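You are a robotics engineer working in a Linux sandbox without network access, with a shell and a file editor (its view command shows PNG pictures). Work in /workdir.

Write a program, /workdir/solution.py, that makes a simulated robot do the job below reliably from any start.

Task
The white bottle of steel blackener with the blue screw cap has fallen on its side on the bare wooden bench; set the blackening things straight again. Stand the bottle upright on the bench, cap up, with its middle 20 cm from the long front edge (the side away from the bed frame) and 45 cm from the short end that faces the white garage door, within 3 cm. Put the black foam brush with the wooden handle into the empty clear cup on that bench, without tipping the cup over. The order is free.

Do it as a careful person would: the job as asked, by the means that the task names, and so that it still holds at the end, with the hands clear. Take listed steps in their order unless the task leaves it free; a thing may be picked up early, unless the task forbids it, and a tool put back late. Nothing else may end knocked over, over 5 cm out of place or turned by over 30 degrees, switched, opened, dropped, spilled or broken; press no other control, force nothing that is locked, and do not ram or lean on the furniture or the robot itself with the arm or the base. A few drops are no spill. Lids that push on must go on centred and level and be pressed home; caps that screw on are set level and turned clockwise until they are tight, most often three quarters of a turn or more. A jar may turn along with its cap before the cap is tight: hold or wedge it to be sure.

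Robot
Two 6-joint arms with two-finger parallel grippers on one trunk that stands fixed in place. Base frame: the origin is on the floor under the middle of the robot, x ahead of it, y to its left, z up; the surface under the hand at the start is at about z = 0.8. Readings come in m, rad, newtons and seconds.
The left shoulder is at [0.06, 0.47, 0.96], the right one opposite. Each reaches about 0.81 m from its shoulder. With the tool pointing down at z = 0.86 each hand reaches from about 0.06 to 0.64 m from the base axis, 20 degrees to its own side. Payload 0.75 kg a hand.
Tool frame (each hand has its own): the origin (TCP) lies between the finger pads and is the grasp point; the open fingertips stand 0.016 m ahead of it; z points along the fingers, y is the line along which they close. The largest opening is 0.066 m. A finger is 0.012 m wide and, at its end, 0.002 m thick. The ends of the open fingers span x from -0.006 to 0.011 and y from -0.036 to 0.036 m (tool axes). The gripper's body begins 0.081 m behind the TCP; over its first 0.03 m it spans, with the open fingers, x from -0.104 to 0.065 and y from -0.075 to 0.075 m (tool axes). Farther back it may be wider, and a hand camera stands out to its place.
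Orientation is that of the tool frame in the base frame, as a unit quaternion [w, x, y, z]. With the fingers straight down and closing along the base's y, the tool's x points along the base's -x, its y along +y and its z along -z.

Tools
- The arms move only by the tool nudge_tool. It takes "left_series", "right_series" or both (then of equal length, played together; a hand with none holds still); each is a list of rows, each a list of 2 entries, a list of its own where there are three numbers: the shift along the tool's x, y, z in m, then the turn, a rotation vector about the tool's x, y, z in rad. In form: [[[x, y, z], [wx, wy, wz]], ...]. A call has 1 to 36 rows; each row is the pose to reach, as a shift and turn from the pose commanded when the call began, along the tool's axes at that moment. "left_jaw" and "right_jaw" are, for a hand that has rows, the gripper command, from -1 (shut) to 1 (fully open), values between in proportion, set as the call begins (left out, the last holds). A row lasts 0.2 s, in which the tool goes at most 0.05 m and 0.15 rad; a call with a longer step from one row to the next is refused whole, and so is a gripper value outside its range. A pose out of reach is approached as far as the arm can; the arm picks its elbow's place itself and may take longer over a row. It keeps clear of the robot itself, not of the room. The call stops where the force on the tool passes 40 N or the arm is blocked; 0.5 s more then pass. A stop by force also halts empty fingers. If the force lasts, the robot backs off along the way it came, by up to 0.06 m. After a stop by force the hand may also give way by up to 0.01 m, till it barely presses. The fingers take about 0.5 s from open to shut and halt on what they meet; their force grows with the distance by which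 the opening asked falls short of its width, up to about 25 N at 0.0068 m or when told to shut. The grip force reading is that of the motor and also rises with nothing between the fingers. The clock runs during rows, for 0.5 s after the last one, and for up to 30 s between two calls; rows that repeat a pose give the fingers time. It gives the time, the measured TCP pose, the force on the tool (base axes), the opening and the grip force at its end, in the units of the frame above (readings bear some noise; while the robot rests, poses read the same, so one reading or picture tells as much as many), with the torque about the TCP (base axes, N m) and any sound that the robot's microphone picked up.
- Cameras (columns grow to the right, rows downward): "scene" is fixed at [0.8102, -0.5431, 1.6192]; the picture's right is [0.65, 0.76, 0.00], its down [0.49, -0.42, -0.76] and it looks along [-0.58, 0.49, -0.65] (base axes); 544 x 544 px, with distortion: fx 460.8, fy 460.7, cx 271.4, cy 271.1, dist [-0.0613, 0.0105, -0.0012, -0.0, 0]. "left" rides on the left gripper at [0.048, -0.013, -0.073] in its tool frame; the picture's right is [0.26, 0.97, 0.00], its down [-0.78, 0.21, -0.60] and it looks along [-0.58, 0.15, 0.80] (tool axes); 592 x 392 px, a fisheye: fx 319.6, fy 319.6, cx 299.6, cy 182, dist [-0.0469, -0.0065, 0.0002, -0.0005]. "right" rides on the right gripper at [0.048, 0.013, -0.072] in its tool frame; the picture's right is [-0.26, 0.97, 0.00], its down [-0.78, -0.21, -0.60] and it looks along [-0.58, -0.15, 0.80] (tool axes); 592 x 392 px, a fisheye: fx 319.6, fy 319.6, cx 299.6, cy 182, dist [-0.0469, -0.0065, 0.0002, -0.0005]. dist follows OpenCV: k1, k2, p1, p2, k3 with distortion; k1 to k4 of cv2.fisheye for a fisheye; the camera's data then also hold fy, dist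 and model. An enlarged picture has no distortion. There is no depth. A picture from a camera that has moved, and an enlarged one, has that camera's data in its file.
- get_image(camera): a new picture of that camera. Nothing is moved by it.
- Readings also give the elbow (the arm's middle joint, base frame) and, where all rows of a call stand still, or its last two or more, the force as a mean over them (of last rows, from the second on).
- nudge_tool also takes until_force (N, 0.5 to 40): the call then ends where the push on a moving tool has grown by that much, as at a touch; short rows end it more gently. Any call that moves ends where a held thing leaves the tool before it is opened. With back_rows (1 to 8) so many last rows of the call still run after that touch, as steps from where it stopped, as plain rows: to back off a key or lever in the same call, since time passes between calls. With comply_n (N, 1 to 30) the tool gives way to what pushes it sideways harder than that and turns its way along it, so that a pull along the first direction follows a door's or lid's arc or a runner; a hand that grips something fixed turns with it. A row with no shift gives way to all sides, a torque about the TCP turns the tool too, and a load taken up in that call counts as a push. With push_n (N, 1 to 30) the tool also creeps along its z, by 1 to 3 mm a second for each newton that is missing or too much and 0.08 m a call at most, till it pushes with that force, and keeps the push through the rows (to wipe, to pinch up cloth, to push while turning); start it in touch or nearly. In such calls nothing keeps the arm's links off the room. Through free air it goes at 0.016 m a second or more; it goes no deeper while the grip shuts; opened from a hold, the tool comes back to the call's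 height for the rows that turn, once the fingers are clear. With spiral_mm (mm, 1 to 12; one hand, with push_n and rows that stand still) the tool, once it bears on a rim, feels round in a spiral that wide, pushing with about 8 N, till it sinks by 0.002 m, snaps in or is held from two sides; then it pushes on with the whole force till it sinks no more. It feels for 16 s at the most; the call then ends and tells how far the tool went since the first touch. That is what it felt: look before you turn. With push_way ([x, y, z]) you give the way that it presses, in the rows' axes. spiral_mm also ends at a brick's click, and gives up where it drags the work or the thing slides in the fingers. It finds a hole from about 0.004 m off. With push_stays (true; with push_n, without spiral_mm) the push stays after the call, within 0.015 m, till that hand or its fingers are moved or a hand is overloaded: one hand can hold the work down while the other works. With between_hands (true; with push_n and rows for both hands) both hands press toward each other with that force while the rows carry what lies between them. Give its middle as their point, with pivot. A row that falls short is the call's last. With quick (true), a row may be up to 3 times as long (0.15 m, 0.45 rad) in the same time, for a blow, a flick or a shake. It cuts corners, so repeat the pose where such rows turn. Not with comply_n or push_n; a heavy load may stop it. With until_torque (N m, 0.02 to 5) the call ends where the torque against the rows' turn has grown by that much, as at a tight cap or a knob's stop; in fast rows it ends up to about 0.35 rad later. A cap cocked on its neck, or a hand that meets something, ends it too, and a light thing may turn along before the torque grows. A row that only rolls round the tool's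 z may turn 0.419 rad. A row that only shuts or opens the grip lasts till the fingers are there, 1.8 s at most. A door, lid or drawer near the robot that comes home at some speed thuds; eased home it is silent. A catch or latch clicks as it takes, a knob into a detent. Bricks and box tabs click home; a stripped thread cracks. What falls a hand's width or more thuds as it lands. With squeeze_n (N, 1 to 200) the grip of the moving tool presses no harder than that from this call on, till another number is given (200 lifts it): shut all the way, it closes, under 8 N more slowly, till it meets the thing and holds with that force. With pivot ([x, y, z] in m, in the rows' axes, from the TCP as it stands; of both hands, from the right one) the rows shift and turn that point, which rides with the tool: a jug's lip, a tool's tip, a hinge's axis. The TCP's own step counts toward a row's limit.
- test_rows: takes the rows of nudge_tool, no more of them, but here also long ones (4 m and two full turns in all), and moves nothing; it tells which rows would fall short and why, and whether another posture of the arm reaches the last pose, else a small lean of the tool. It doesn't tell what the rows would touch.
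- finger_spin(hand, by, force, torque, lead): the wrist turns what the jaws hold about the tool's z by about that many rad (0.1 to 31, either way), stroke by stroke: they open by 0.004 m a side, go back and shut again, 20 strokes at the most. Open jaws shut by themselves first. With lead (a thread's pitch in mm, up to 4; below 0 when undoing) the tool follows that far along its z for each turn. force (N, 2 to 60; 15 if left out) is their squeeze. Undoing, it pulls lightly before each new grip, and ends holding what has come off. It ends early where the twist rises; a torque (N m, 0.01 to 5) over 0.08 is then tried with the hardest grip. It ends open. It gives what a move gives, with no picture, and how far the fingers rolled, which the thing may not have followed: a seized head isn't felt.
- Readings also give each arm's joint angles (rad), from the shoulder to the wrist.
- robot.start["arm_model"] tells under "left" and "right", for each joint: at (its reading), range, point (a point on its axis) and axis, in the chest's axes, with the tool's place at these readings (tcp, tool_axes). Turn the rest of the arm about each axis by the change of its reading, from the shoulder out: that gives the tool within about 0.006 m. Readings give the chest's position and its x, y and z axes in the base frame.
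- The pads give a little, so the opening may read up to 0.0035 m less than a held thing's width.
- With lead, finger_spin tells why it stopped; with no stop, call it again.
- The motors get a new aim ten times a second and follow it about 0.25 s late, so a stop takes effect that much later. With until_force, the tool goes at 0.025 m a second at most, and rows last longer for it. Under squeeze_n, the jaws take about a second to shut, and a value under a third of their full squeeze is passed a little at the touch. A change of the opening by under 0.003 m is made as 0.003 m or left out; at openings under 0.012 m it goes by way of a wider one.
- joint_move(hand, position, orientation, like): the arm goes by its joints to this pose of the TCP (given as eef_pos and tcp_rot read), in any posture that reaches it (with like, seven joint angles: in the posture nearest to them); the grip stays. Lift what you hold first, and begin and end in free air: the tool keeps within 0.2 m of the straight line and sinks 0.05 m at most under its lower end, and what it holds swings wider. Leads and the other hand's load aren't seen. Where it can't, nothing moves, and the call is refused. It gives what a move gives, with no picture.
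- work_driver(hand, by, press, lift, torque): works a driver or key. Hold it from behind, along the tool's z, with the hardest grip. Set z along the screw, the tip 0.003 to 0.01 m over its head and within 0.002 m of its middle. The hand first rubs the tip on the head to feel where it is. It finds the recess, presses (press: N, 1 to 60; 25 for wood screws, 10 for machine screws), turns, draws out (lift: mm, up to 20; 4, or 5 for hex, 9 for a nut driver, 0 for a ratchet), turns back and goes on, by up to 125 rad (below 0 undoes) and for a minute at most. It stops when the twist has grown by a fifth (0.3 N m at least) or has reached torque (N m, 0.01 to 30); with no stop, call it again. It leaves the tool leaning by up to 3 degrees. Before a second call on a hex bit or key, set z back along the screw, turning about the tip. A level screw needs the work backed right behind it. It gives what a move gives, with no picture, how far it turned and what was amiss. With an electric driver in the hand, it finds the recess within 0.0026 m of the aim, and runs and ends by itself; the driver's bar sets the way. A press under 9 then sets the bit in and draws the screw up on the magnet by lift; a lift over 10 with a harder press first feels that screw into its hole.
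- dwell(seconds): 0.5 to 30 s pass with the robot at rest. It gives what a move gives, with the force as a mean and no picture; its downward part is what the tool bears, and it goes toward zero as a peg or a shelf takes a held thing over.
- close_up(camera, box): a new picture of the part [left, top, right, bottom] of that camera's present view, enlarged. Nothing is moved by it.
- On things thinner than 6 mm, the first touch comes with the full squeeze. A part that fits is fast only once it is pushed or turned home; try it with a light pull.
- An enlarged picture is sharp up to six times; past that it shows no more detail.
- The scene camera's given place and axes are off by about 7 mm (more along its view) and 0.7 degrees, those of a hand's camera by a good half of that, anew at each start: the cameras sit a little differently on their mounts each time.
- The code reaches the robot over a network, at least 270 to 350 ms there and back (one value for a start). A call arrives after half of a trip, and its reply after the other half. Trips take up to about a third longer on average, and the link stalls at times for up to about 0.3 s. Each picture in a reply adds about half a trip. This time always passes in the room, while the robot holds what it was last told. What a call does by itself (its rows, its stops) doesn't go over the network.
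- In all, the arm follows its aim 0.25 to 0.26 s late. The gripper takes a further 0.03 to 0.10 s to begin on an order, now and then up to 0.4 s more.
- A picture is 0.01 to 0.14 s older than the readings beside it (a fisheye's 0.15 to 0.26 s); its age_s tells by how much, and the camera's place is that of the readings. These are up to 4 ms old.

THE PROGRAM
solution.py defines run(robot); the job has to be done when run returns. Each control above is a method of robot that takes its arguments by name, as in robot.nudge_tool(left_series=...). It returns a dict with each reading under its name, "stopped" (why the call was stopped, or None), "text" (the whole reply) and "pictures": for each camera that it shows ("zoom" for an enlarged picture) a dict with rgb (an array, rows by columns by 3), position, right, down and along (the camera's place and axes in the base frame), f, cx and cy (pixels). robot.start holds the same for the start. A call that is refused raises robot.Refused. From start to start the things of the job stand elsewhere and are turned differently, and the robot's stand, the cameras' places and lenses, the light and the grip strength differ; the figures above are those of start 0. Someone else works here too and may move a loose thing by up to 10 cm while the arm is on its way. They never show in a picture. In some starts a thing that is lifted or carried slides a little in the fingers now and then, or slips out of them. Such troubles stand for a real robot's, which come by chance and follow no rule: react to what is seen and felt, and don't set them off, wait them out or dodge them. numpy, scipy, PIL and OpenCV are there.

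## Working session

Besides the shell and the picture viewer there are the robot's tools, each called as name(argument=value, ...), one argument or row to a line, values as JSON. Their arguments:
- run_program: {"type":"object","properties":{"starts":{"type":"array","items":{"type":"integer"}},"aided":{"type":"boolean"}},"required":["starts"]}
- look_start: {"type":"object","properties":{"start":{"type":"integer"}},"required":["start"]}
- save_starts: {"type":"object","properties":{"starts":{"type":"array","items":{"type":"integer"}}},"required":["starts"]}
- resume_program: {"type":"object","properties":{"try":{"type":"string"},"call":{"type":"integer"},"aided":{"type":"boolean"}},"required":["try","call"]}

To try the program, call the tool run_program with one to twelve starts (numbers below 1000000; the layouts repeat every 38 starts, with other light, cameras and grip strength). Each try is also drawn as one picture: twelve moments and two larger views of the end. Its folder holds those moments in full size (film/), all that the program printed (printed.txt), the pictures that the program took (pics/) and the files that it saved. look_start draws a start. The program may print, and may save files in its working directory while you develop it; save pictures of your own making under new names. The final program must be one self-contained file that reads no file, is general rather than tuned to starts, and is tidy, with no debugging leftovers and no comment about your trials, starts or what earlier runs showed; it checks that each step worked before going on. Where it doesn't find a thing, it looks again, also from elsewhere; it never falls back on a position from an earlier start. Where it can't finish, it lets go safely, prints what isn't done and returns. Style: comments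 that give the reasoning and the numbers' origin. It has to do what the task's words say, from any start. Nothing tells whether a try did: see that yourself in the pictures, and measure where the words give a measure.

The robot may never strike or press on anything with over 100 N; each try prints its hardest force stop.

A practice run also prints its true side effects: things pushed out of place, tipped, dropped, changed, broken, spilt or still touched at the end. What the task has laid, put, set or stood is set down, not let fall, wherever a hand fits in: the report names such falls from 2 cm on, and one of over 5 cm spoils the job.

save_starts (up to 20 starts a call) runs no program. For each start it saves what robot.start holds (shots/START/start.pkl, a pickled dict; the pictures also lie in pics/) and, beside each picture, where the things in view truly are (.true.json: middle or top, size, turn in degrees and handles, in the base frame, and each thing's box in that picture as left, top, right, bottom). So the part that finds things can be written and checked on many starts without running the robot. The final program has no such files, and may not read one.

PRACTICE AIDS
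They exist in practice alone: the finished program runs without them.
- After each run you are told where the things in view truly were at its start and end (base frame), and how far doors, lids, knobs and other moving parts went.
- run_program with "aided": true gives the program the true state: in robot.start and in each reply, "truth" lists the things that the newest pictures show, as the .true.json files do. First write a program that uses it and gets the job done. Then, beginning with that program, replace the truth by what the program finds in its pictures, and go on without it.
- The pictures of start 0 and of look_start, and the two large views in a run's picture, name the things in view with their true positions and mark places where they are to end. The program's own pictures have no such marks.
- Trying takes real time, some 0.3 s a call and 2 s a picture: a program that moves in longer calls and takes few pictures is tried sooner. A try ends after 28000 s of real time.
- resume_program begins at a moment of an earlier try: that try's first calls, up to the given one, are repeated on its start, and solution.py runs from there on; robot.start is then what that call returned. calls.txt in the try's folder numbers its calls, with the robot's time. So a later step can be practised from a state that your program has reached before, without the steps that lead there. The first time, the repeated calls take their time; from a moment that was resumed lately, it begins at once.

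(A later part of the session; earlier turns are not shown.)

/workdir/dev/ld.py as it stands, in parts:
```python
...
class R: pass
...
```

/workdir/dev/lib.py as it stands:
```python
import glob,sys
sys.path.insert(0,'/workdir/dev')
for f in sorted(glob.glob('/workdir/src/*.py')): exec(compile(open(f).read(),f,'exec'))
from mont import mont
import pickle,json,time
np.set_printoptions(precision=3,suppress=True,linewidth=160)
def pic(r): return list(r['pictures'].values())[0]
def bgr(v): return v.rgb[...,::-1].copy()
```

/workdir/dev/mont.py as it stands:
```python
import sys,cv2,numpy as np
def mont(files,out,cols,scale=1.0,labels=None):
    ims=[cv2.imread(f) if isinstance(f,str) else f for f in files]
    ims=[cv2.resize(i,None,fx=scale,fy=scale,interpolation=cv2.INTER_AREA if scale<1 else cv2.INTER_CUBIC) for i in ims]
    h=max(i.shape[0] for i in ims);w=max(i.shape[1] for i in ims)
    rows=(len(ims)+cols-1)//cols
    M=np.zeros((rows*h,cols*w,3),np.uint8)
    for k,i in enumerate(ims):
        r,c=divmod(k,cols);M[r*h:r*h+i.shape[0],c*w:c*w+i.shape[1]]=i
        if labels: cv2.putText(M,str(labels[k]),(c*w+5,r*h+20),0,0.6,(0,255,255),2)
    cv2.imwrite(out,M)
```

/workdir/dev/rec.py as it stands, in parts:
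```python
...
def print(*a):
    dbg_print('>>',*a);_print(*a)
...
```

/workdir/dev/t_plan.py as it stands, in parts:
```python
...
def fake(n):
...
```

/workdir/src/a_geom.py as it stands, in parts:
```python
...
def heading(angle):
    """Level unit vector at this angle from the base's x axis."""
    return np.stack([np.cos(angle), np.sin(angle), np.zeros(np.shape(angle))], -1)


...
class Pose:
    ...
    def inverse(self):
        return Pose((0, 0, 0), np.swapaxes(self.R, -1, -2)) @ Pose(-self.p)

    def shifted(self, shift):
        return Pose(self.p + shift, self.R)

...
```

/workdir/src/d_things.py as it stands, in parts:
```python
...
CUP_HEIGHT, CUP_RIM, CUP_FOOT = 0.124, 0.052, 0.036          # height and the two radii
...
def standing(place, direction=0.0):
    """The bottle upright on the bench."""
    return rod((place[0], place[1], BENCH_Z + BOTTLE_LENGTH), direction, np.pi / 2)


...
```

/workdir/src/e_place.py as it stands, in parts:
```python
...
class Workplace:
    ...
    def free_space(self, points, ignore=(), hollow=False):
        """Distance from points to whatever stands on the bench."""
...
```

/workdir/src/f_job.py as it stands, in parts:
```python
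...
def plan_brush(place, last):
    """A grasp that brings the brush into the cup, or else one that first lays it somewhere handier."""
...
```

```bash
cd /workdir && cat src/e_place.py
```

```text
# --------------------------------------------- the workplace: looking and moving

# The left hand's first looks (the right one mirrors them): place, way of the fingers, and azimuth
# of the tool's x in degrees. They stay 0.35 m over the bench, show the work from all sides and
# turn every joint, which the calibration needs.
SURVEY = [((0.30, 0.47, 1.16), (0, 0, -1), 180), ((0.26, 0.22, 1.17), (0.3, 0, -1), 175),
          ((0.37, 0.17, 1.16), (0.15, -0.3, -1), 100), ((0.52, 0.37, 1.15), (0.35, -0.3, -1), 60),
          ((0.40, 0.30, 1.15), (0.25, 0.35, -1), -125)]
AREAS = np.array([(0.47, y, 0.82) for y in (-0.25, 0.05, 0.35)])       # 0.24 m round these is in reach
ROOM = 0.035                                          # m to keep from things: thrice the arm's lag


def effort(change):
    """Size of a change of angles, each joint weighed by how much it sweeps the hand about."""
    return np.linalg.norm(change * (1, 1, 0.8, 0.5, 0.5, 0.25), axis=-1)


def joint_room(q):
    """How far (rad) angles are from their nearest limit; negative beyond it."""
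    return np.minimum(q - LOW, HIGH - q).min(-1)


def attempt(place, step, *arguments):
    """Run a step and tell whether it came through."""
    try:
        step(place, *arguments)
    except (Setback, place.robot.Refused, ValueError) as trouble:      # the last is a fit that broke down
        print("Setback:", trouble)
        if isinstance(trouble, ValueError): import traceback; print(traceback.format_exc())  #DBG
        return False
    return True


class Workplace:
    """The arms and cameras in one calibrated frame, and what is known of the bench."""

    def __init__(self, robot):
        self.robot = robot
        self.arms = [Arm(robot, side) for side in ("left", "right")]
        self.scene = View(robot.start["pictures"]["scene"])
        self.things = dict.fromkeys(THINGS)           # latest pose of each; None while held or lost
        self.sightings = dict.fromkeys(THINGS, [])    # the pictures that each pose rests on
        self.shots, self.tried = [], []               # the survey's pictures, and the plans carried out
        self.reference = self.field = self.edges = self.goal = None
        self.rng = np.random.default_rng(0)

    def other(self, arm):
        return self.arms[arm is self.arms[0]]

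    @staticmethod
    def posture(arm, look, lift=0.0):
        place, way, azimuth = look
        mirror = np.array([1, arm.sign, 1])
        return arm.angles(Pose(mirror * place + lift * UP, frame(mirror * way, mirror * heading(np.radians(azimuth)))))

    def close_up(self, camera, view, target, radius):
        """An enlarged picture of the ball round `target`, placed like `view`; None if it isn't in sight."""
        size, pixel = np.array(view.rgb.shape[1::-1]) - 1, view.project(target)
        if not view.contains(pixel):
            return None
        half = int(np.clip(radius * view.f[0] / np.linalg.norm(target - view.pose.p), 45, size.min() // 2))
        middle = np.clip(pixel, half, size - half).astype(int)
        zoom = picture(self.robot, camera, np.r_[middle - half, middle + half]).placed(view.pose)
        if view.hidden is not None:
            pixels = view.project(view.pose(zoom.lens_rays(zoom.pixels())))
            zoom.hidden = sample(view.hidden.astype(np.float32), pixels) > 0.5
        return zoom

    def survey(self, lift):
        """Look all round, calibrate cameras and arms on the wood's grain, and map the bench."""
        scene, shots, placed = [self.scene], self.shots, {}
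        for look in SURVEY:
            play({arm: arm.rows_to(between(arm.q, self.posture(arm, look, lift)), FAST) for arm in self.arms},
                 left_jaw=1, right_jaw=1)
            if look is SURVEY[0]:                     # the arms are out of the scene camera's way
                scene += [view for view in (self.close_up("scene", self.scene, area, 0.24) for area in AREAS) if view]
            shots += [(arm, arm.solve(arm.read), picture(self.robot, arm.side)) for arm in self.arms]
        grains = [Grain.of(view) for view in scene]
        for k in 2 * list(range(len(shots))):         # each placed picture widens the map for the rest
            view = None if k in placed else register(shots[k][2], Grain.merged(grains))
            if view:
                placed[k] = view
                grains.append(Grain.of(view))
        print("   placed", sorted(placed))  #DBG
        if any(sum(shots[k][0] is arm for k in placed) < 3 for arm in self.arms):
            raise Setback("the hands' cameras could not be placed on the bench")
        scene, *hands = adjust([scene] + [[view] for view in placed.values()])
        hands = [(*shots[k][:2], view) for k, (view,) in zip(placed, hands)]
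        for arm in self.arms:
            arm.fixes = [(read, view.pose, view.spread) for owner, read, view in hands if owner is arm]
        carry = calibrate(self.arms, free_map=True)
        for arm in self.arms:
            find_fingers(arm, [view for owner, _, view in shots if owner is arm])
        for arm, _, view in hands:
            view.hidden = arm.fingers
        views = [view.placed(carry(view.pose)) for view in scene + [view for _, _, view in hands]]
        self.scene = views[0]
        self.reference = Grain.merged([Grain.of(view) for view in views])
        measured = find_goal(views)
        if measured is None:
            raise Setback("the bench's edges were not made out")
        self.goal, self.edges = measured
        for name in THINGS:
            self.locate(name, views[1:])
        self.map_obstacles(views)
        for name in THINGS:                           # till it is found, a thing passes for an obstacle
            if not self.things[name] and attempt(self, Workplace.seek, name):
                self.map_obstacles(views)

    def map_obstacles(self, views):
        known = [pose(body) for name, pose in self.things.items() if pose for body in THINGS[name].bodies]
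        self.field = distance_field(carve(views, self.edges, known))

    def look(self, target, radius, arms):
        """New pictures of the ball round `target` from the scene camera and from these empty hands."""
        views = [self.close_up("scene", self.scene, target, radius)]
        for arm in arms:
            view = picture(self.robot, arm.side).placed(arm.camera_at(arm.q))
            view.hidden = arm.hidden_in(view)
            fix = register(view, self.reference)
            print("   fix", arm.side, fix and ((fix.pose.minus(view.pose) * 1e3).round(1), fix.good, round(fix.spread * 1e3, 1)))  #DBG
            # A spread under 0.9 mm takes about a hundred patches, which don't agree by chance.
            # A weaker match counts only if it is near the calibrated arm's word.
            if fix and (fix.spread < 0.0009 or all(abs(fix.pose.minus(view.pose)) < 0.6 * HAND_DOUBT + 3 * fix.spread)):
                arm.fixes.append((arm.solve(arm.read), fix.pose, fix.spread))
                calibrate([arm], free_map=False)
                view = fix if fix.spread < 0.0015 else view.placed(arm.camera_at(arm.q))
            views.append(view)
            if np.linalg.norm(target - view.pose.p) > 1.6 * radius:
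                views.append(self.close_up(arm.side, view, target, radius))
        return [view for view in views if view]

    def locate(self, name, views, enough=None):
        """Update a thing's pose from these pictures; tells whether it was seen."""
        kind, last, earlier = THINGS[name], self.things[name], self.sightings[name]
        fits = [fit_shape(kind.shape, guess, views, kind.doubt(guess), kind.middle) for guess in kind.guesses(views)]
        if last:
            # A faint match only looks like the thing if it was already there while the thing lay
            # elsewhere, or if it is farther off than anyone moves it (10 cm by the task text).
            fits = [fit for fit in fits if fit.sure > CLEARLY
                    or Fit.at(kind.shape, fit.pose, earlier).sure < 0.6 * fit.sure
                    and np.linalg.norm(fit.pose(kind.middle * UP) - self.middle(name)) < 0.115]
            fits.append(fit_shape(kind.shape, last, views, kind.doubt(last), kind.middle))
        fit = Fit.best(fits)
        print("  ", name, "sure %.2f" % fit.sure, fit.pose and (fit.pose.p.round(4), fit.pose.R[:, 2].round(2)))  #DBG
        if fit.sure < (enough or kind.enough):
            return False
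        if last and np.abs((fit.pose(kind.bodies[0]) - last(kind.bodies[0])).mean(0)).max() < 0.008:
            views = earlier[-6:] + views              # it has not been moved, so those still count
            fit = fit_shape(kind.shape, fit.pose, views, kind.doubt(fit.pose) / 2, kind.middle)
        self.things[name], self.sightings[name] = fit.pose, views
        return True

    def middle(self, name):
        return self.things[name](THINGS[name].middle * UP)

    def locate_in_cup(self, views):
        """Update the brush's pose if it shows in the cup; tells whether it does."""
        doubt = np.array([0.003, 0.003, 0.001, 0.03, 0.03, 0.3])
        fit = Fit.best(fit_shape(BRUSH_IN_CUP, guess, views, doubt, HANDLE_LENGTH)
                       for guess in guess_brush_in(self.things["cup"], views))
        # Foam and handle have to show in one picture; alone, a dark finger would pass for the foam.
        sure = np.sqrt(fit.marks.clip(0).prod(0).max())
        print("   in the cup sure %.2f" % sure)  #DBG
        if sure > 0.28:                               # an empty cup scores 0.1 at most
            self.things["brush"] = fit.pose
        return sure > 0.28

    def seek(self, name):
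        """Look for a thing from fresh sides: where it should be, then all over the bench.

        A faint match is believed only in the second round.
        """
        likely = [self.middle(thing) for thing in [name] + ["cup"] * (name == "brush") if self.things[thing]]
        for enough in (CLEARLY, THINGS[name].enough):
            for target in likely + list(AREAS):
                movers = [arm for arm in self.arms if arm.gap > OPEN - 0.004]
                for arm in movers:
                    near = self.posture(arm, SURVEY[self.rng.integers(1, len(SURVEY) - 1)])
                    self.watch(arm, target, near, 0.3)
                views = self.look(target, 0.2, movers)
                cup_seen = name == "brush" and self.locate("cup", views)
                if self.locate(name, views, enough) or cup_seen and self.locate_in_cup(views):
                    return
            self.things[name] = None
        raise Setback("the %s was not found" % name)

    def free_space(self, points, ignore=(), hollow=False):
        """Distance from points to whatever stands on the bench."""
        cells = np.moveaxis((points - GRID_ORIGIN) / VOXEL, -1, 0)
        room = ndimage.map_coordinates(self.field, cells, order=1, mode="nearest")
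        sizes = {"bottle": (0, BOTTLE_LENGTH, BOTTLE_RADIUS), "cup": (0, CUP_HEIGHT, CUP_RIM, hollow),
                 "brush": (0, BRUSH_LENGTH, 0.015)}
        for name, pose in self.things.items():
            if pose and name not in ignore:
                room = np.minimum(room, to_cylinder(points, pose, *sizes[name]))
        return room

    def clearance(self, arm, q, gap, ignore=(), hollow=False, low=False):
        """Least distance from the arm at each of a stack of angles to things and to the bench.

        With `low` the fingers may come down to the bench.
        """
        centres, radii = arm.balls(q, gap)
        room = self.free_space(centres, ignore, hollow) - radii
        height = centres[..., 2] - BENCH_Z - radii
        return np.minimum(room.min(-1), height[..., 2 * len(FINGER_BALLS) * low:].min(-1))

    def apart(self, arm, q, other_q):
        """Least distance from the arm at each of a stack of angles to the other one along a way."""
        centres, radii = arm.balls(q, OPEN)
        others = self.other(arm).balls(other_q, OPEN)[0].reshape(-1, 3)
        return (cKDTree(others).query(centres)[0] - radii).min(-1) - 0.035

    def hazard(self, arm, ways, gap, **how):
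        """Cost of each of a stack of ways, from how near it comes to things and to the joints' limits."""
        limits = joint_room(ways).min(-1)
        steps = np.diff(ways, axis=-2)
        able = (limits > 0) & (np.abs(steps).max((-1, -2)) < 0.5)      # a larger step is a joint's wrap
        free = np.zeros(able.shape)
        free[able] = self.clearance(arm, ways[able], gap, **how).min(-1)
        cost = 3 * ramp(free, ROOM, 0) ** 2 + 1.5 * ramp(limits, 0.3, 0) ** 2
        return np.where(free > 0, cost + 0.15 * effort(steps).sum(-1), np.inf)

    def landing(self, points):
        """Cost of a slip from each of these places: least from low over the open middle of the bench."""
        x, y, z = np.moveaxis(self.edges.inverse()(points), -1, 0)
        to_edge = np.min([x, BENCH_DEPTH - x, -y, BENCH_LENGTH + y], axis=0)
        to_things = self.free_space(points - (z[..., None] - VOXEL) * UP)
        # A stick may bounce and topple about half as far as it falls.
        return 20 * ramp(to_edge, 0.04 + 0.5 * z, -0.03) ** 2 + 4 * ramp(to_things, 0.03 + 0.3 * z, 0) + 10 * z

    def route(self, arm, goal, load=None):
        """A way through free air to these angles, or None; `load` is balls (x, y, z, radius) in the tool's frame."""
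        ends = np.array([arm.q, goal])

        def judge(ways):
            """Free room along each way, and the cost of its steps apart from that."""
            free = np.minimum(self.clearance(arm, ways, arm.gap), self.apart(arm, ways, self.other(arm).q) - 0.02)
            steps = effort(np.diff(ways, axis=-2))
            if load is None:
                return free, steps, 1
            balls = arm.tool_at(ways)(load[:, :3])
            free = np.minimum(free, (np.minimum(self.free_space(balls), balls[..., 2] - BENCH_Z) - load[:, 3]).min(-1))
            middle = balls.mean(-2)
            return free, steps + 3 * np.linalg.norm(np.diff(middle, axis=-2), axis=-1), 1 + self.landing(middle)

        least, slack = min(judge(ends)[0].min() - 0.004, 0.015), min(joint_room(ends).min(), 0)
        share = np.linspace(0, 1, 41)
        straight_way = ends[0] + np.outer(share, ends[1] - ends[0])
        # The straight way is bowed by three sine waves, drawn ever closer round the best ones so far.
        waves = np.sin(np.outer(share, (1, 2, 3)) * np.pi) / (1, 3, 6)
        best, mean, spread = (np.inf, None, False), np.zeros((3, 6)), np.zeros((3, 6))
        for round_ in range(17):
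            bows = mean + spread * self.rng.normal(size=(200 if round_ else 1, 3, 6))
            ways = straight_way + waves @ bows
            free, steps, rate = judge(ways)
            beyond = (slack - joint_room(ways)).clip(0).max(1)
            cost = (steps * (rate * (1 + 40 * ramp(free, ROOM, -ROOM) ** 2))[:, 1:]).sum(1)
            cost += 1000 * ((least - free.min(1)).clip(0) + beyond)
            order = np.argsort(cost)[:20]
            k = order[0]
            if cost[k] < best[0]:
                best = (cost[k], ways[k], free[k].min() >= least and beyond[k] < 0.02)
            if best[2] and load is None and (round_ >= 6 or not round_ and free[k, 2:-2].min() > ROOM):
                break
            mean = bows[order].mean(0)
            spread = 0.7 * bows[order].std(0) + 0.3 * spread if round_ else spread + 0.35
        return best[1][1:] if best[2] else None

    def travel(self, arm, goal, load=None, pace=FAST):
        way = self.route(arm, goal, load)
        if way is None:
            raise Setback("no free way for the %s arm" % arm.side)
        arm.follow(way, pace)

    def watch(self, arm, target, near, distance, other_way=None):
        """Bring a hand's camera to a free view of `target`, in a posture like `near`.

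        It keeps off `other_way`, the angles that the other arm is about to go through.
        """
        azimuth, slope, reach, roll = combinations(
            all_round(20), np.radians([30, 45, 60, 75]), distance * np.array([0.8, 1, 1.3, 1.7]), all_round(30))
        sight = rod(target, azimuth, slope) @ Pose(-reach[:, None] * UP, about(2, roll))
        # The target is to show above the fingertips, 16 degrees from the tool's z.
        q = arm.angles(sight @ Pose((0, 0, 0), about(1, 0.28)) @ Pose(-arm.to_camera.p))
        able = joint_room(q) > 0.05
        q, slope, reach, eyes = q[able], slope[able], reach[able], sight.p[able]
        other_q = np.vstack([self.other(arm).q] + ([] if other_way is None else [other_way]))
        free = np.minimum(self.clearance(arm, q, OPEN), self.apart(arm, q, other_q) - 0.04)
        line = target + unit(eyes - target)[:, None] * np.linspace(0.05, 1, 20)[:, None] * reach[:, None, None]
        blocked = self.free_space(line, THINGS).min(1)
        if other_way is not None:
            balls = cKDTree(self.other(arm).balls(other_way[-1], 0)[0][4:])
            blocked = np.minimum(blocked, balls.query(line)[0].min(1) - 0.03)
        camera = arm.camera_at(q)
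        axis = camera.R[..., 2]
        ahead = self.edges.inverse()(camera.p + axis * (BENCH_Z - camera.p[:, 2:]) / np.minimum(axis[:, 2:], -0.1))
        cost = (0.6 * effort(q - near) + np.abs(np.log(reach / distance))
                + 0.8 * ramp(slope, 1.1, 0.3) + 2 * ramp(blocked, 0.03, 0) + 1000 * (ROOM + 0.01 - free).clip(0)
                # The grain has to fill much of the picture.
                + 1.5 * ramp(np.linalg.norm(ahead - self.edges.inverse()(target), axis=1), 0.12, 0.5)
                + ramp(ahead[:, 0], 0.08, -0.05)
                # A side that the scene camera doesn't see tells more.
                + 0.6 * ramp(unit(eyes - target) @ unit(self.scene.pose.p - target), 0.6, 1))
        for k in np.argsort(cost)[:12:4]:             # if no view can be reached, the present one has to do
            way = self.route(arm, q[k]) if cost[k] < 10 else None
            if way is not None:
                return arm.follow(way, FAST)

    def park(self, arm):
        self.travel(arm, self.posture(arm, SURVEY[0]))
```

```bash
cd /workdir && cat src/d_things.py; cat dev/t_cover.py dev/t_plan.py dev/final.sh dev/build.sh
```

```text
# ------------------------------------------------------- finding the things

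def colours(view):
    """Maps of what each pixel looks like, judged against the wood in the same picture.

    That cancels exposure and colour cast. In log(blue / red) wood is 0, things without a
    colour lie near 0.27 and the bottle's cap above 0.6.
    """
    if view.maps:
        return view.maps
    rgb = blur(view.rgb.astype(np.float32), 0.6) + 4
    pixels = view.project(cell_to_point(np.stack(np.mgrid[30:500:4, 100:1030:4], -1)))
    top = sample(rgb, pixels[view.contains(pixels, 2)]) if view.contains(pixels, 2).any() else rgb.reshape(-1, 3)
    top = top[top.sum(1) >= 0.7 * np.percentile(top.sum(1), 90)]
    top = top[top[:, 2] / top[:, 0] <= np.percentile(top[:, 2] / top[:, 0], 60)]      # leaves the bottle out
    top = np.median(top, axis=0)
    rgb /= top
    light, tint = rgb.mean(2), np.log(rgb[..., 2] / rgb[..., 0])
    # Where the wood is overexposed its colour is lost, and only brightness tells it from steel.
    shade = 0.5 + 0.3 * ramp(top[1], 235, 255)
    wood = (ramp(np.abs(tint + 0.02), 0.17, 0.11) * ramp(light, shade, shade + 0.12)).astype(np.float32)
    dark, blue = ramp(light, 0.72, 0.5) * ramp(tint, 0.02, 0.14), ramp(tint, 0.38, 0.56)
    view.maps.update(
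        wood=wood,
        white=ramp(tint, 0.04, 0.15) * ramp(light, 0.45, 0.95) * ramp(tint, 0.6, 0.45),
        blue=blue,
        cap=0.65 * dark + 0.35 * cv2.dilate(blue, disc(2)) * dark,       # in shade its blue turns grey
        black=dark * ramp(tint, 0.65, 0.5),
        pitch=ramp(light, 0.48, 0.32),                                   # darker than the cup's wall
        rim=np.log(np.maximum(rgb[..., 2], 0.6)) / 0.2,
        dowel=np.where(wood > 0.1, (np.log(light) - 0.5 * tint) / 0.12, np.nan).astype(np.float32))
    return view.maps


def revolved(profile, n=24):
    """Corners of a round body about z, from (z, radius) pairs."""
    return np.array([r * heading(a) + z * UP for z, r in profile for a in np.arange(n) * 2 * np.pi / n])


def edge_probes(corners, eye, reach):
    """Pairs of points just inside and outside a convex body's outline as seen from `eye`."""
    middle = corners.mean(0)
    seen = (corners - eye) @ frame(middle - eye, (0.6, 0.8, 0.1))
    loop = corners[cv2.convexHull((100 * seen[:, :2] / seen[:, 2:]).astype(np.float32), returnPoints=False)[:, 0]]
    loop = np.vstack([loop, loop[:1]])
    along = np.r_[0, np.cumsum(np.linalg.norm(np.cross(np.diff(loop, axis=0), unit(middle - eye)), axis=1))]
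    marks = (np.arange(36) + 0.5) / 36 * along[-1]
    points = np.stack([np.interp(marks, along, c) for c in loop.T], -1)
    k = np.searchsorted(along, marks)
    out = unit(np.cross(loop[k] - loop[k - 1], points - eye))
    out *= np.sign(((points - middle) * out).sum(1))[:, None]
    return np.array([points - reach * out, points + reach * out])


def ridge_probes(line, eye, reach):
    """Triples of points on and to both sides of a thin line as seen from `eye`."""
    side = unit(np.cross(np.gradient(line, axis=0), line - eye))
    return np.array([line, line - reach * side, line + reach * side])


def contrast(view, colour, points):
    """How well probes (..., 2 or 3, n, 3) in the base frame fit a picture, from -1 to 1 each; 0 if unseen."""
    pixels = view.project(points)
    values = np.moveaxis(sample(colours(view)[colour], pixels), -2, 0)
    if len(values) == 2:
        fit = values[0] - values[1]
    elif colour != "dowel":
        fit = np.clip(values[0] - np.maximum(values[1], values[2]), -0.3, 1)
    else:                          # the light shades one side of the handle more than the other
        fit = np.clip(np.nan_to_num(values[0] - 0.7 * np.maximum(values[1], values[2])
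                                    - 0.3 * np.minimum(values[1], values[2])), -0.3, 1)
    return fit * view.shows(pixels).all(-2)


# The shapes are measured in calibrated close-ups. The bottle's and the brush's frames have their
# origin in the end that is gripped, z toward the other end, and x up when they lie on the bench.
BOTTLE_RADIUS, BOTTLE_LENGTH = 0.035, 0.163                  # length from the cap's middle to the heel
BOTTLE_PROFILE = [(0.014, 0.016), (0.026, 0.029), (0.044, 0.0357), (BOTTLE_LENGTH, 0.0357)]
CAP_WIDTH = 0.033
HANDLE_LENGTH, HANDLE_WIDTH, BRUSH_LENGTH = 0.110, 0.010, 0.175
FOAM = np.array([(x * t, y, z) for z, t in ((HANDLE_LENGTH, 0.008), (0.160, 0.008), (BRUSH_LENGTH, 0.002))
                 for x in (-1, 1) for y in (-0.025, 0.025)])
CUP_HEIGHT, CUP_RIM, CUP_FOOT = 0.124, 0.052, 0.036          # height and the two radii

# Each part: its colour map, its corners or centre line, and for lines the width that is probed.
BOTTLE = [("cap", revolved([(-0.0055, CAP_WIDTH / 2), (0.007, CAP_WIDTH / 2)]), None),
          ("white", revolved(BOTTLE_PROFILE), None)]
BRUSH = [("black", FOAM, None),
         ("dowel", np.outer(np.linspace(0.002, HANDLE_LENGTH - 0.004, 24), UP), HANDLE_WIDTH / 2 + 0.001)]
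# Through the cup's mouth the foam and the lower half of the handle show against its grey wall.
BRUSH_IN_CUP = [("pitch", FOAM, None), ("wood", np.outer(np.linspace(0.055, 0.10, 16), UP), HANDLE_WIDTH / 2 + 0.003)]
CUP = [("rim", revolved([(CUP_HEIGHT, CUP_RIM)], 48), 0.004)]

SLIDE = np.array([0.012, 0.012, 0, 0, 0, 0])                 # ways a thing may differ from a guess
SLIDE_AND_TURN = np.array([0.010, 0.010, 0, 0, 0, 0.08])


def marks(shape, poses, views, reach):
    """Mean contrast [part, view, pose] of a shape at a stack of poses, with the outlines of the first."""
    out = np.zeros((len(shape), len(views), len(poses.p)))
    for j, view in enumerate(views):
        eye = poses[0].inverse()(view.pose.p)
        least = 1.2 * np.linalg.norm(eye) / view.f[0]         # probes closer than a pixel see only blur
        for i, (colour, body, width) in enumerate(shape):
            probes = (edge_probes(body, eye, max(reach, least)) if width is None
                      else ridge_probes(body, eye, max(width, 1.5 * least)))
            points = poses(probes.reshape(-1, 3)).reshape((-1,) + probes.shape)
            out[i, j] = contrast(view, colour, points).mean(-1)
    return out


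class Fit:
    """A shape's pose with its marks [part, view]; `sure` is the weakest part's, in the pictures that show it best."""

    def __init__(self, pose, got):
        best = -np.sort(-got, axis=1)[:, :2]
        parts = (best @ (0.6, 0.4) if best.shape[1] == 2 else best.sum(1)).clip(0)
        self.pose, self.marks, self.sure, self.merit = pose, got, parts.min(), parts.prod()

    @classmethod
    def at(cls, shape, pose, views):
        return cls(pose, marks(shape, pose[None], views, 0.003)[..., 0])

    @classmethod
    def best(cls, fits):
        return max(fits, key=lambda fit: fit.merit, default=cls(None, np.zeros((2, 1))))


def fit_shape(shape, pose, views, doubt, pivot=0.0):
    """The fit near a guess whose outlines best match the pictures.

    Samples are drawn ever closer round the best ones so far, which needs no clean outline.
    Turns go about the point `pivot` m along the shape's axis.
    """
    views = [v for v in views if v.shows(v.project(pose(np.vstack([body for _, body, _ in shape])))).any()]
    if not views:
        return Fit(pose, np.zeros((len(shape), 1)))
    rng = np.random.default_rng(0)
    back = Pose(-pivot * UP)
    centre, mean, root = pose @ back.inverse(), np.zeros(6), np.eye(6)
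    for reach in (0.008, 0.008, 0.005, 0.005, 0.003, 0.003, 0.002, 0.0015, 0.0015, 0.0015):
        tries = np.vstack([mean, mean + rng.normal(size=(160, 6)) @ root.T]) * (doubt > 0)
        # Squares let the pictures with a free view count most; the guess only breaks ties.
        got = marks(shape, centre.nudged(tries * doubt) @ back, views, reach)
        score = (got * np.abs(got) + 0.3 * got).sum((0, 1)) - 0.004 * (tries ** 2).sum(1)
        best = tries[np.argsort(-score)[:16]]
        mean = best.mean(0)
        root = np.linalg.cholesky(0.75 * np.cov(best.T) + 0.25 * root @ root.T + 1e-5 * np.eye(6))
    return Fit.at(shape, centre.nudged(mean * doubt) @ back, views)


def spots(views, colour, z, kernel, count):
    """Places at height z where the pictures, seen from above, best match a round pattern.

    `kernel` maps the distance from the middle to a weight.
    """
    radius = np.hypot(*np.mgrid[-44:45, -44:45]) * CELL
    weights = kernel(radius).astype(np.float32)
    total, seen = 0, 0.7
    for view in views:
        image = colours(view)[colour]
        shown = from_above(view, view.open_pixels().astype(np.float32), z)[0]
        top = from_above(view, image, z)[0]
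        if colour == "rim":
            top = np.clip(cv2.morphologyEx(top, cv2.MORPH_TOPHAT, disc(3)), 0, 1)
        total, seen = total + top * shown, seen + shown
    match = cv2.filter2D(total / seen, -1, weights / weights[weights > 0].sum())
    peaks = np.argwhere((match == cv2.dilate(match, disc(12))) & (match > 0.05))
    places = cell_to_point(peaks[np.argsort(-match[tuple(peaks.T)])], z)
    return places[places[:, 0] < 0.85][:count]               # farther things are beyond the arms


def rod(place, direction, rise=0.0):
    """Pose of the bottle or brush whose far end lies toward `direction` and `rise` rad below the near end."""
    return Pose(place, about(2, direction) @ about(1, np.pi / 2 + rise) @ about(2, np.pi))


def standing(place, direction=0.0):
    """The bottle upright on the bench."""
    return rod((place[0], place[1], BENCH_Z + BOTTLE_LENGTH), direction, np.pi / 2)


def is_upright(pose, within=0.2):
    return angle_between(pose.R[:, 2], -UP) < within


def best_of(shape, groups, views, reach, count):
    """The best pose of each of the best groups; a group is a list of stacks of poses with like outlines."""
    found = []
    for group in groups:
        scores = [marks(shape, poses, views, reach).clip(0).sum(1).prod(0) for poses in group]
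        k = np.argmax([score.max() for score in scores])
        found.append((scores[k].max(), group[k][scores[k].argmax()]))
    found.sort(key=lambda pair: -pair[0])
    return [pose for _, pose in found[:count]]


def guess_bottle(views):
    """The bottle lying or standing: a blue cap with the white body next to it or under it."""
    def cap(r):
        return (r < 0.012) - 0.1 * ((r > 0.024) & (r < 0.036))

    # The cap's bluest spot may be its lit side, 15 mm off its middle; the label has blue on it too.
    aside = 0.01 * np.array(list(itertools.product((0, -1, 1), (0, -1, 1), (0,))))
    turns = np.radians((0, -8, 8))[:, None] + np.zeros(len(aside))
    groups = [[rod(place + np.tile(aside, (3, 1)), sector + turns.ravel()) for sector in all_round(24)]
              for place in spots(views, "blue", BENCH_Z + BOTTLE_RADIUS, cap, 6)]
    groups += [[standing(place).shifted(aside)] for place in spots(views, "blue", BENCH_Z + BOTTLE_LENGTH, cap, 4)]
    return best_of(BOTTLE, groups, views, 0.008, 4)


def guess_brush(views):
    """The brush lying flat: a black patch of the foam's size with a pale round handle on it."""
    def foam(r):
        return (r < 0.024) - 0.25 * ((r > 0.046) & (r < 0.06))

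    # Steps of 2 degrees and 4 mm cannot miss a handle 10 mm wide.
    turns, aside = combinations(np.radians(np.roll(np.arange(0, 30, 2), 8)), np.arange(-2, 3) * 0.004)
    to_end = Pose(np.stack([0 * aside, aside, 0 * aside - FOAM[:, 2].mean()], -1))
    groups = [[rod(place, sector + turns) @ to_end] for place in spots(views, "black", BENCH_Z + 0.008, foam, 8)
              for sector in all_round(30)]
    return best_of(BRUSH, groups, views, 0.008, 3)


def guess_brush_in(cup, views):
    """The brush with its foam on the cup's floor and its handle on the rim."""
    side, ahead, aside, roll = combinations(all_round(6), (0, -0.02, -0.01, 0.01), (0, -0.01, 0.01), (0, np.pi / 2))
    tips = cup.p + ahead[:, None] * heading(side) + aside[:, None] * heading(side + np.pi / 2) + 0.004 * UP
    down = unit(tips - cup.p - (CUP_RIM - 0.008) * heading(side) - CUP_HEIGHT * UP)
    poses = (rod(tips, np.arctan2(down[:, 1], down[:, 0]), np.arcsin(-down[:, 2]))
             @ Pose(-BRUSH_LENGTH * UP, about(2, roll)))
    sectors = np.degrees(side).round() // 30
    return best_of(BRUSH_IN_CUP, [[poses[sectors == k]] for k in range(12)], views, 0.005, 2)


def guess_cup(views):
    """The cup standing: its rolled rim is a thin bright ring at one height in every picture."""
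    def ring(r):
        return np.exp(-((r - CUP_RIM) / 0.002) ** 2)

    return [Pose(place - CUP_HEIGHT * UP) for place in spots(views, "rim", BENCH_Z + CUP_HEIGHT, ring, 3)]


CLEARLY = 0.5                      # a free view of a thing scores 0.55 or more, a chance likeness 0.4 at most
# For each thing: its shape, first guesses and their doubt, the sureness that counts as seen, how far
# along its z its middle is, and the convex bodies that it fills.
Kind = namedtuple("Kind", "shape guesses doubt enough middle bodies")
THINGS = {
    "bottle": Kind(BOTTLE, guess_bottle, lambda pose: SLIDE if is_upright(pose) else SLIDE_AND_TURN, 0.42, 0.05,
                   [body for _, body, _ in BOTTLE]),
    "brush": Kind(BRUSH, guess_brush, lambda pose: 0.6 * SLIDE_AND_TURN, 0.25, 0.085,
                  [FOAM, revolved([(0, HANDLE_WIDTH / 2), (HANDLE_LENGTH, HANDLE_WIDTH / 2)], 8)]),
    "cup": Kind(CUP, guess_cup, lambda pose: 0.4 * SLIDE, 0.3, 0.10,
                [revolved([(0, CUP_FOOT + 0.002), (CUP_HEIGHT + 0.002, CUP_RIM + 0.002)])])}


# ------------------------------------------------ the bench and what is in the way

def find_goal(views):
    """Where the bottle is to stand, and a test for being over the bench; None if an edge isn't seen.

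    The robot stands at the long front edge, with the garage door to its left.
    """
    wood = seen = 0
    for view in views:
        shown, footprint = from_above(view, view.open_pixels().astype(np.float32))
        weight = shown * (footprint < 0.008) * (CELL / np.maximum(footprint, CELL))
        wood, seen = wood + weight * from_above(view, colours(view)["wood"])[0], seen + weight
    lead = ((2 * wood - seen) / (seen + 0.05)).astype(np.float32)      # +1 wood, -1 none, 0 unseen

    def rise(profile):
        """Cell and height of the step up that best parts no wood from wood."""
        rough = int(np.argmin(np.cumsum(profile)))
        step = np.convolve(profile, np.r_[np.ones(4), 0, -np.ones(4)] / 8, "same")
        near = np.clip(np.arange(rough - 10, rough + 11), 0, len(step) - 1)
        return near[np.argmax(step[near])], step[near].max()

    def turned(yaw):
        to_map = cv2.getRotationMatrix2D((CELLS[1] / 2, 100), yaw, 1)
        return cv2.warpAffine(lead, to_map, CELLS[::-1], flags=cv2.INTER_LINEAR | cv2.WARP_INVERSE_MAP), to_map

    yaw = max(np.arange(-10, 10.1, 0.25), key=lambda a: rise(turned(a)[0][:300, 300:900].mean(1))[1])
    top, to_map = turned(yaw)
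    front, front_step = rise(top[:300, 300:900].mean(1))
    end, end_step = rise(top[front + 15:front + 150, :600:-1].mean(0))
    if min(front_step, end_step) < 0.3:
        return None
    corner, inward = (cell_to_point((to_map @ (CELLS[1] - 1 - end, front + k, 1))[::-1]) for k in (0, 100))
    edges = Pose(corner, frame(UP, inward - corner))          # x into the bench, y toward the door
    return edges((0.20, -0.45, 0)), edges                     # the task's two measures


VOXEL = 0.01
GRID_ORIGIN, GRID = np.array([-0.1, -0.85, BENCH_Z + 0.01]), (110, 175, 45)
STAND_FRONT, STAND_TOP = 0.19, 0.84                           # the robot's own platform


def voxel_points():
    return GRID_ORIGIN + np.stack(np.mgrid[:GRID[0], :GRID[1], :GRID[2]], -1) * VOXEL


def silhouette(view, bodies):
    """Pixels covered by convex bodies, each given by its corners."""
    mask = np.zeros(view.rgb.shape[:2], np.uint8)
    for corners in bodies:
        pixels = view.project(corners)
        if np.abs(pixels).max() < 3000:
            cv2.fillConvexPoly(mask, cv2.convexHull(np.round(pixels).astype(np.int32)), 1)
    return mask > 0


def carve(views, edges, known):
    """Heights of what stands on the bench, apart from the `known` bodies.

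    Space is free where the pictures show bare wood through it. Pixels beside the bench or on a
    known body say nothing, and what is taken has to stand on something.
    """
    def on_bench(places, margin, depth):
        x, y, _ = np.moveaxis(edges.inverse()(places), -1, 0)
        return (x > margin) & (x < depth) & (y < -margin) & (y > 0.02 - BENCH_LENGTH)

    points = voxel_points()
    cells = on_bench(points[..., 0, :], 0.01, 0.62)           # as far in as the arms reach
    points = points[cells][:, :32]                            # as high as the looks from above can tell
    free, taken, covered = 0, 0, []
    for view in views:
        pixels = view.project(points)
        ray = points - view.pose.p
        behind = view.pose.p + ray * ((BENCH_Z - view.pose.p[2]) / np.minimum(ray[..., 2:], -1e-3))
        says = (view.shows(pixels) & on_bench(behind, 0.005, BENCH_DEPTH - 0.02)
                & (sample(grow(silhouette(view, known), 3).astype(np.float32), pixels) < 0.5))
        wood = sample(cv2.erode(colours(view)["wood"], disc(1)), pixels)
        free, taken = free + says * wood, taken + says * (1 - wood)
        covered.append(says & (sample(cv2.dilate(colours(view)["wood"], disc(1)), pixels) < 0.3))
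    solid = (taken > 0.5) & (free < 0.25 * taken)
    heights = np.zeros(GRID[:2], int)
    heights[cells] = np.cumprod(solid, axis=1).sum(1)
    # Low specks are knots. Low rims and any specks round the known bodies are their shadows.
    near = np.zeros(GRID[:2], np.uint8)
    for corners in known:
        outline = np.round((corners - GRID_ORIGIN)[:, 1::-1] / VOXEL).astype(np.int32)
        cv2.fillConvexPoly(near, cv2.convexHull(outline), 1)
    heights[(heights <= 2) & grow(near, 2)] = 0
    parts = ndimage.label(heights > 0, np.ones((3, 3)))[0]
    heights[(np.bincount(parts.ravel())[parts] < 8) & ((heights <= 2) | grow(near, 4))] = 0
    # Carving leaves a roof of unseen air over a flat plate. Height is proven only by a covered
    # pixel whose ray meets nothing else, so keep a third more than is proven within 4 cm.
    solid, proofs = np.arange(points.shape[1]) < heights[cells][:, None], np.zeros(GRID)
    voxels = np.round((points[solid] - GRID_ORIGIN) / VOXEL).astype(int)
    widened = ndimage.maximum_filter(heights, 5)              # shiny things are carved too thin
    for view, cover in zip(views, covered):
        ray = unit(points[solid] - view.pose.p)
        steps = np.minimum(np.r_[-40:-10, 3:45], voxels[:, 2:] / -ray[:, 2:])      # skips the body's own thickness
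        passed = np.round(voxels[:, None] + ray[:, None] * steps[..., None]).astype(int)
        i, j, k = np.moveaxis(np.clip(passed, 0, np.array(GRID) - 1), -1, 0)
        alone = (k >= np.where(steps < 0, widened[i, j], heights[i, j])).all(1)
        proofs[tuple(voxels[cover[solid] & alone].T)] += 1
    proven = (proofs > 0) & (ndimage.uniform_filter(proofs, 3) * 27 > 5.5)         # fewer are knots
    tops = (proven * np.arange(1, GRID[2] + 1)).max(2).astype(np.uint8)
    return np.minimum(heights, np.maximum(cv2.dilate(tops, disc(4)) * 4 // 3, 1))


def distance_field(heights):
    """Distance from each voxel to what stands on the bench and to the robot's platform."""
    points = voxel_points()
    solid = (np.arange(GRID[2]) < heights[..., None]) | ((points[..., 0] < STAND_FRONT) & (points[..., 2] < STAND_TOP))
    return (ndimage.distance_transform_edt(~solid) - 0.5).astype(np.float32) * VOXEL


def to_cylinder(points, pose, low, high, radius, hollow=False):
    """Distance from points to a cylinder round a pose's z, or only to its wall."""
    x, y, z = np.moveaxis(pose.inverse()(points), -1, 0)
    across, along = np.hypot(x, y) - radius, np.maximum(low - z, z - high)
    if hollow:
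        across = np.abs(across)
    return np.hypot(across.clip(0), along.clip(0)) + np.maximum(across, along).clip(None, 0)
exec(open('/workdir/dev/t_plan.py').read().split("if __name__")[0])
import io,contextlib
rng=np.random.default_rng(int(sys.argv[2]));name=sys.argv[1];bad=[];N=0;C=[]
for n in range(38):
    P=fake(n);b0=P.things[name]
    if name=='brush':P.things['bottle']=standing(P.goal)
    k=0
    for _ in range(100):
        L,r=(0.175,0.012) if name=='brush' else(0.163,0.033)
        a=np.arctan2(b0.R[1,2],b0.R[0,2])+rng.normal()*(0.5 if name=='brush' else 0.3);mid=b0((0,0,L/2))+rng.uniform(0.04,0.11)*heading(rng.uniform(0,6.28))
        b=rod(mid-L/2*heading(a),a);pts=b([(0,y,z) for z,y in([(z,0) for z in(0,.03,.06,.09)]+[(z,y) for z in(.12,.165) for y in(-.015,.015)] if name=='brush' else[(z,0) for z in(.04,.08,.13)])]);pts[:,2]=0.815
        if P.free_space(pts,[name]).min()<r or P.edges.inverse()(mid)[0]<0.03:continue
        P.things[name]=b;N+=1;k+=1;f=io.StringIO()
        try:
            with contextlib.redirect_stdout(f):(plan_brush if name=='brush' else plan_bottle)(P,None)
            C.append(float(f.getvalue().split()[2]))
        except Setback:bad.append((n,b.p[:2],round(np.degrees(a)),(P.things['cup'].p[:2] if name=='brush' else P.goal[:2])));print(bad[-1],flush=True)
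        if k==8:break
print(name,N,'bad',len(bad),'cost pct',np.percentile(C,[50,75,90,97,100]))
exec(open('/workdir/dev/ld.py').read())
import glob
def fake(n):
    s=pickle.load(open(f'/workdir/shots/{n}/start.pkl','rb'));r=R();r.start=s
    T=json.load(open(glob.glob(f'/workdir/shots/{n}/pics/*scene.true.json')[0]));T=T if isinstance(T,list) else T.get('things',T)
    d={t['name']:t for t in T};B=np.array(d['blackener bottle']['centre'])
    P=Workplace(r);h=pickle.load(open('/workdir/dev/hull.pkl','rb'))
    sh=np.round((B[:2]-h['B'])/0.01).astype(int);P.field=distance_field(np.roll(h['H'],sh,(0,1)))
    P.goal=np.r_[B[:2]+(-0.016,0.13),0.8];P.edges=Pose(P.goal+(-0.2,0.45,0))
    P.things['bottle']=rod(B+(0,0.079,0),-np.pi/2)
    b=d['foam brush'];a=np.radians(b['yaw']);P.things['brush']=rod(np.array(b['centre'])-0.0875*heading(a),a)
    P.things['cup']=Pose(np.r_[d['mixing cup']['centre'][:2],0.8])
    return P
if __name__=='__main__':
  for n in range(38):
    P=fake(n);t=time.time();print(n,end='')
    import io,contextlib;f=io.StringIO()
    with contextlib.redirect_stdout(f):
      for pl in(plan_bottle,plan_brush):
        try:pl(P,None)
        except Setback as e:print(e)
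        P.things['bottle']=standing(P.goal)
    print(f.getvalue().replace('\n',' '),'t%.1f'%(time.time()-t))
cd /workdir; cat src/?_*.py | grep -v '#DBG' > solution.py; python -c "compile(open('solution.py').read(),'s','exec')"
cd /workdir; { cat src/?_*.py | sed -E '/#DBG/s/print\(/dbg_print(/'; echo 'np.set_printoptions(precision=3,suppress=True,linewidth=200)'; cat dev/rec.py; } > solution.py; python -m pyflakes solution.py 2>/dev/null || python -c "compile(open('solution.py').read(),'s','exec')"
```

```bash
cd /workdir && ls runs/022_start1033 runs/022_start1033/film | head -40; cat runs/022_start1033/printed.txt | head -30; nproc; free -g; cat dev/ld.py
```

```text
runs/022_start1033:
calls.txt
film
film.png
pics
printed.txt
solution.py

runs/022_start1033/film:
00_0s.png
01_46s.png
02_67s.png
03_91s.png
04_118s.png
05_150s.png
06_194s.png
07_235s.png
08_299s.png
09_373s.png
10_445s.png
11_549s.png
Setback: no grasp of the brush is in reach
Setback: no grasp of the brush is in reach
Setback: no grasp of the brush is in reach
Setback: no grasp of the brush is in reach
Setback: no grasp of the brush is in reach
Setback: no grasp of the brush is in reach
Setback: no grasp of the brush is in reach
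Setback: no grasp of the brush is in reach
Setback: no grasp of the brush is in reach
Not done: put the brush into the cup.
2
               total        used        free      shared  buff/cache   available
Mem:               3           0           1           0           2           3
Swap:              0           0           0
exec(open('/workdir/dev/lib.py').read())
def mkview(d):
    v=View.__new__(View);v.__dict__.update(d);v.pose=Pose(*d['pose']);v.given=Pose(*d['given']);v.maps={};v.hidden=None;return v
def loadcal(d):
    c=pickle.load(open(d+'/cal.pkl','rb'))
    return [mkview(x) for x in c['scene']],{s:[mkview(x) for x in c['hand'][s]] for s in c['hand']},c['truth']
DIRS=['runs/010_start%d'%i for i in range(12)]+['runs/008_start23']
class R: pass
def loadarms(d):
    c=pickle.load(open(d+'/cal.pkl','rb'));r=R();r.start=pickle.load(open(d+'/log.pkl','rb'))[0][2]
    out={}
    for s,x in c['arms'].items():
        a=Arm(r,s);a.offsets=x['offsets'];a.to_camera=Pose(*x['cam']);a.fixes=list(zip(x['q'],[mkview(v) for v in c['hand'][s]]));out[s]=a
    return out

def loadviews(d):
    sc,h,tr=loadcal(d);A=loadarms(d);views=list(sc[1:])
    for a in A.values():
        vs=[v for q,v in a.fixes];find_fingers(a,vs)
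        for v in vs:v.hidden=a.fingers
        views+=vs
    return views,A,tr,sc
def draw(v,shape,pose,im=None,col=(0,0,255),k=1):
    im=bgr(v) if im is None else im
    eye=pose.inverse()(v.pose.p)
    for c,b,w in shape:
        P=edge_probes(b,eye,0)[0] if w is None else b
        for u in v.project(pose(P)):cv2.circle(im,tuple(np.round(u*k).astype(int)),1,col,-1)
    return im
```

View /workdir/runs/022_start1033/film.png

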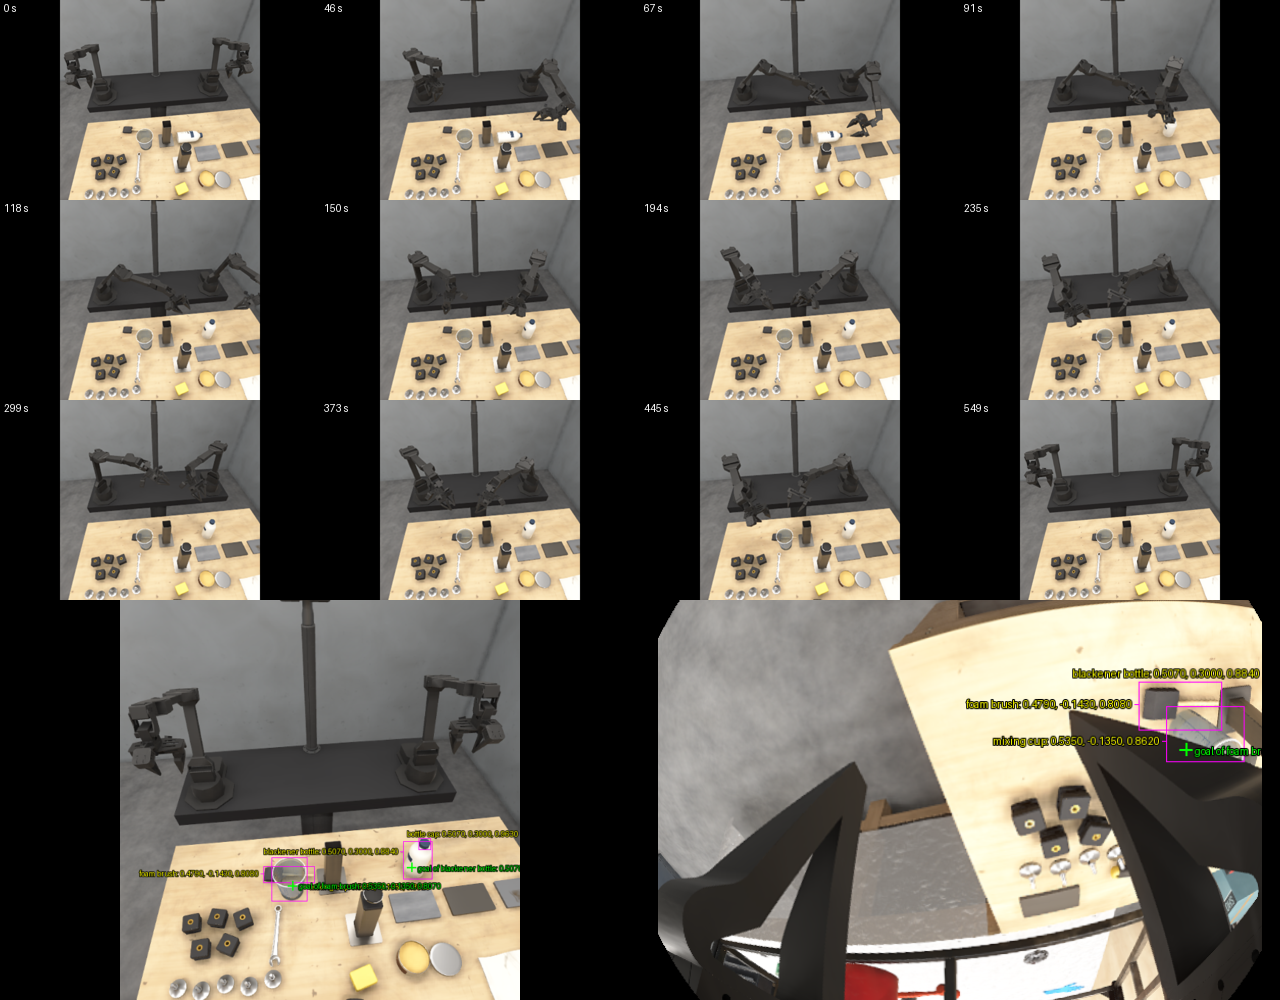

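```bash
cd /workdir && cp -r src src_v3 && cat dev/lib.py && cat > dev/t_hem.py <<'EOF'
exec(open('/workdir/dev/t_plan.py').read().split("if __name__")[0])
import io,contextlib
def cases(seed,per):
    rng=np.random.default_rng(seed)
    for n in range(38):
        P=fake(n);b0=P.things['brush'];P.things['bottle']=standing(P.goal);k=0
        for _ in range(200):
            b=b0.shifted(rng.uniform(0.05,0.10)*heading(rng.uniform(0,6.28)))
            pts=b([(0,0,z) for z in np.linspace(0,.11,8)]+[(0,y,z) for z in(.11,.14,.175) for y in(-.022,0,.022)]);pts[:,2]=0.815
            if P.free_space(pts,['brush','cup']).min()<0.003 or P.edges.inverse()(pts)[:,0].min()<0.0:continue
            if np.linalg.norm((pts-P.things['cup'].p)[:,:2],axis=1).min()<CUP_FOOT+0.012:continue
            P.things['brush']=b;k+=1
            yield n,P
            if k==per:break
if __name__=='__main__':
    out=[]
    for n,P in cases(int(sys.argv[1]),int(sys.argv[2])):
        f=io.StringIO();b=P.things['brush']
        try:
            with contextlib.redirect_stdout(f):plan_brush(P,None)
            c=float(f.getvalue().split()[2])
        except Setback:c=np.inf
        out.append((n,b.p.copy(),b.R.copy(),c,f.getvalue()))
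    pickle.dump(out,open('/workdir/dev/hem%s.pkl'%sys.argv[1],'wb'))
    C=np.array([o[3] for o in out]);print(len(C),'none',np.isinf(C).sum(),'>5',(C>5).sum(),'>4',(C>4).sum(),'>3',(C>3).sum(),'shift',sum('SHIFT' in o[4] for o in out))
EOF
(OMP_NUM_THREADS=1 timeout 550 python dev/t_hem.py 1 6 & OMP_NUM_THREADS=1 timeout 550 python dev/t_hem.py 2 6; wait)
```

```text
import glob,sys
sys.path.insert(0,'/workdir/dev')
for f in sorted(glob.glob('/workdir/src/*.py')): exec(compile(open(f).read(),f,'exec'))
from mont import mont
import pickle,json,time
np.set_printoptions(precision=3,suppress=True,linewidth=160)
def pic(r): return list(r['pictures'].values())[0]
def bgr(v): return v.rgb[...,::-1].copy()
228 none 15 >5 19 >4 28 >3 48 shift 82
228 none 14 >5 24 >4 34 >3 58 shift 81
```

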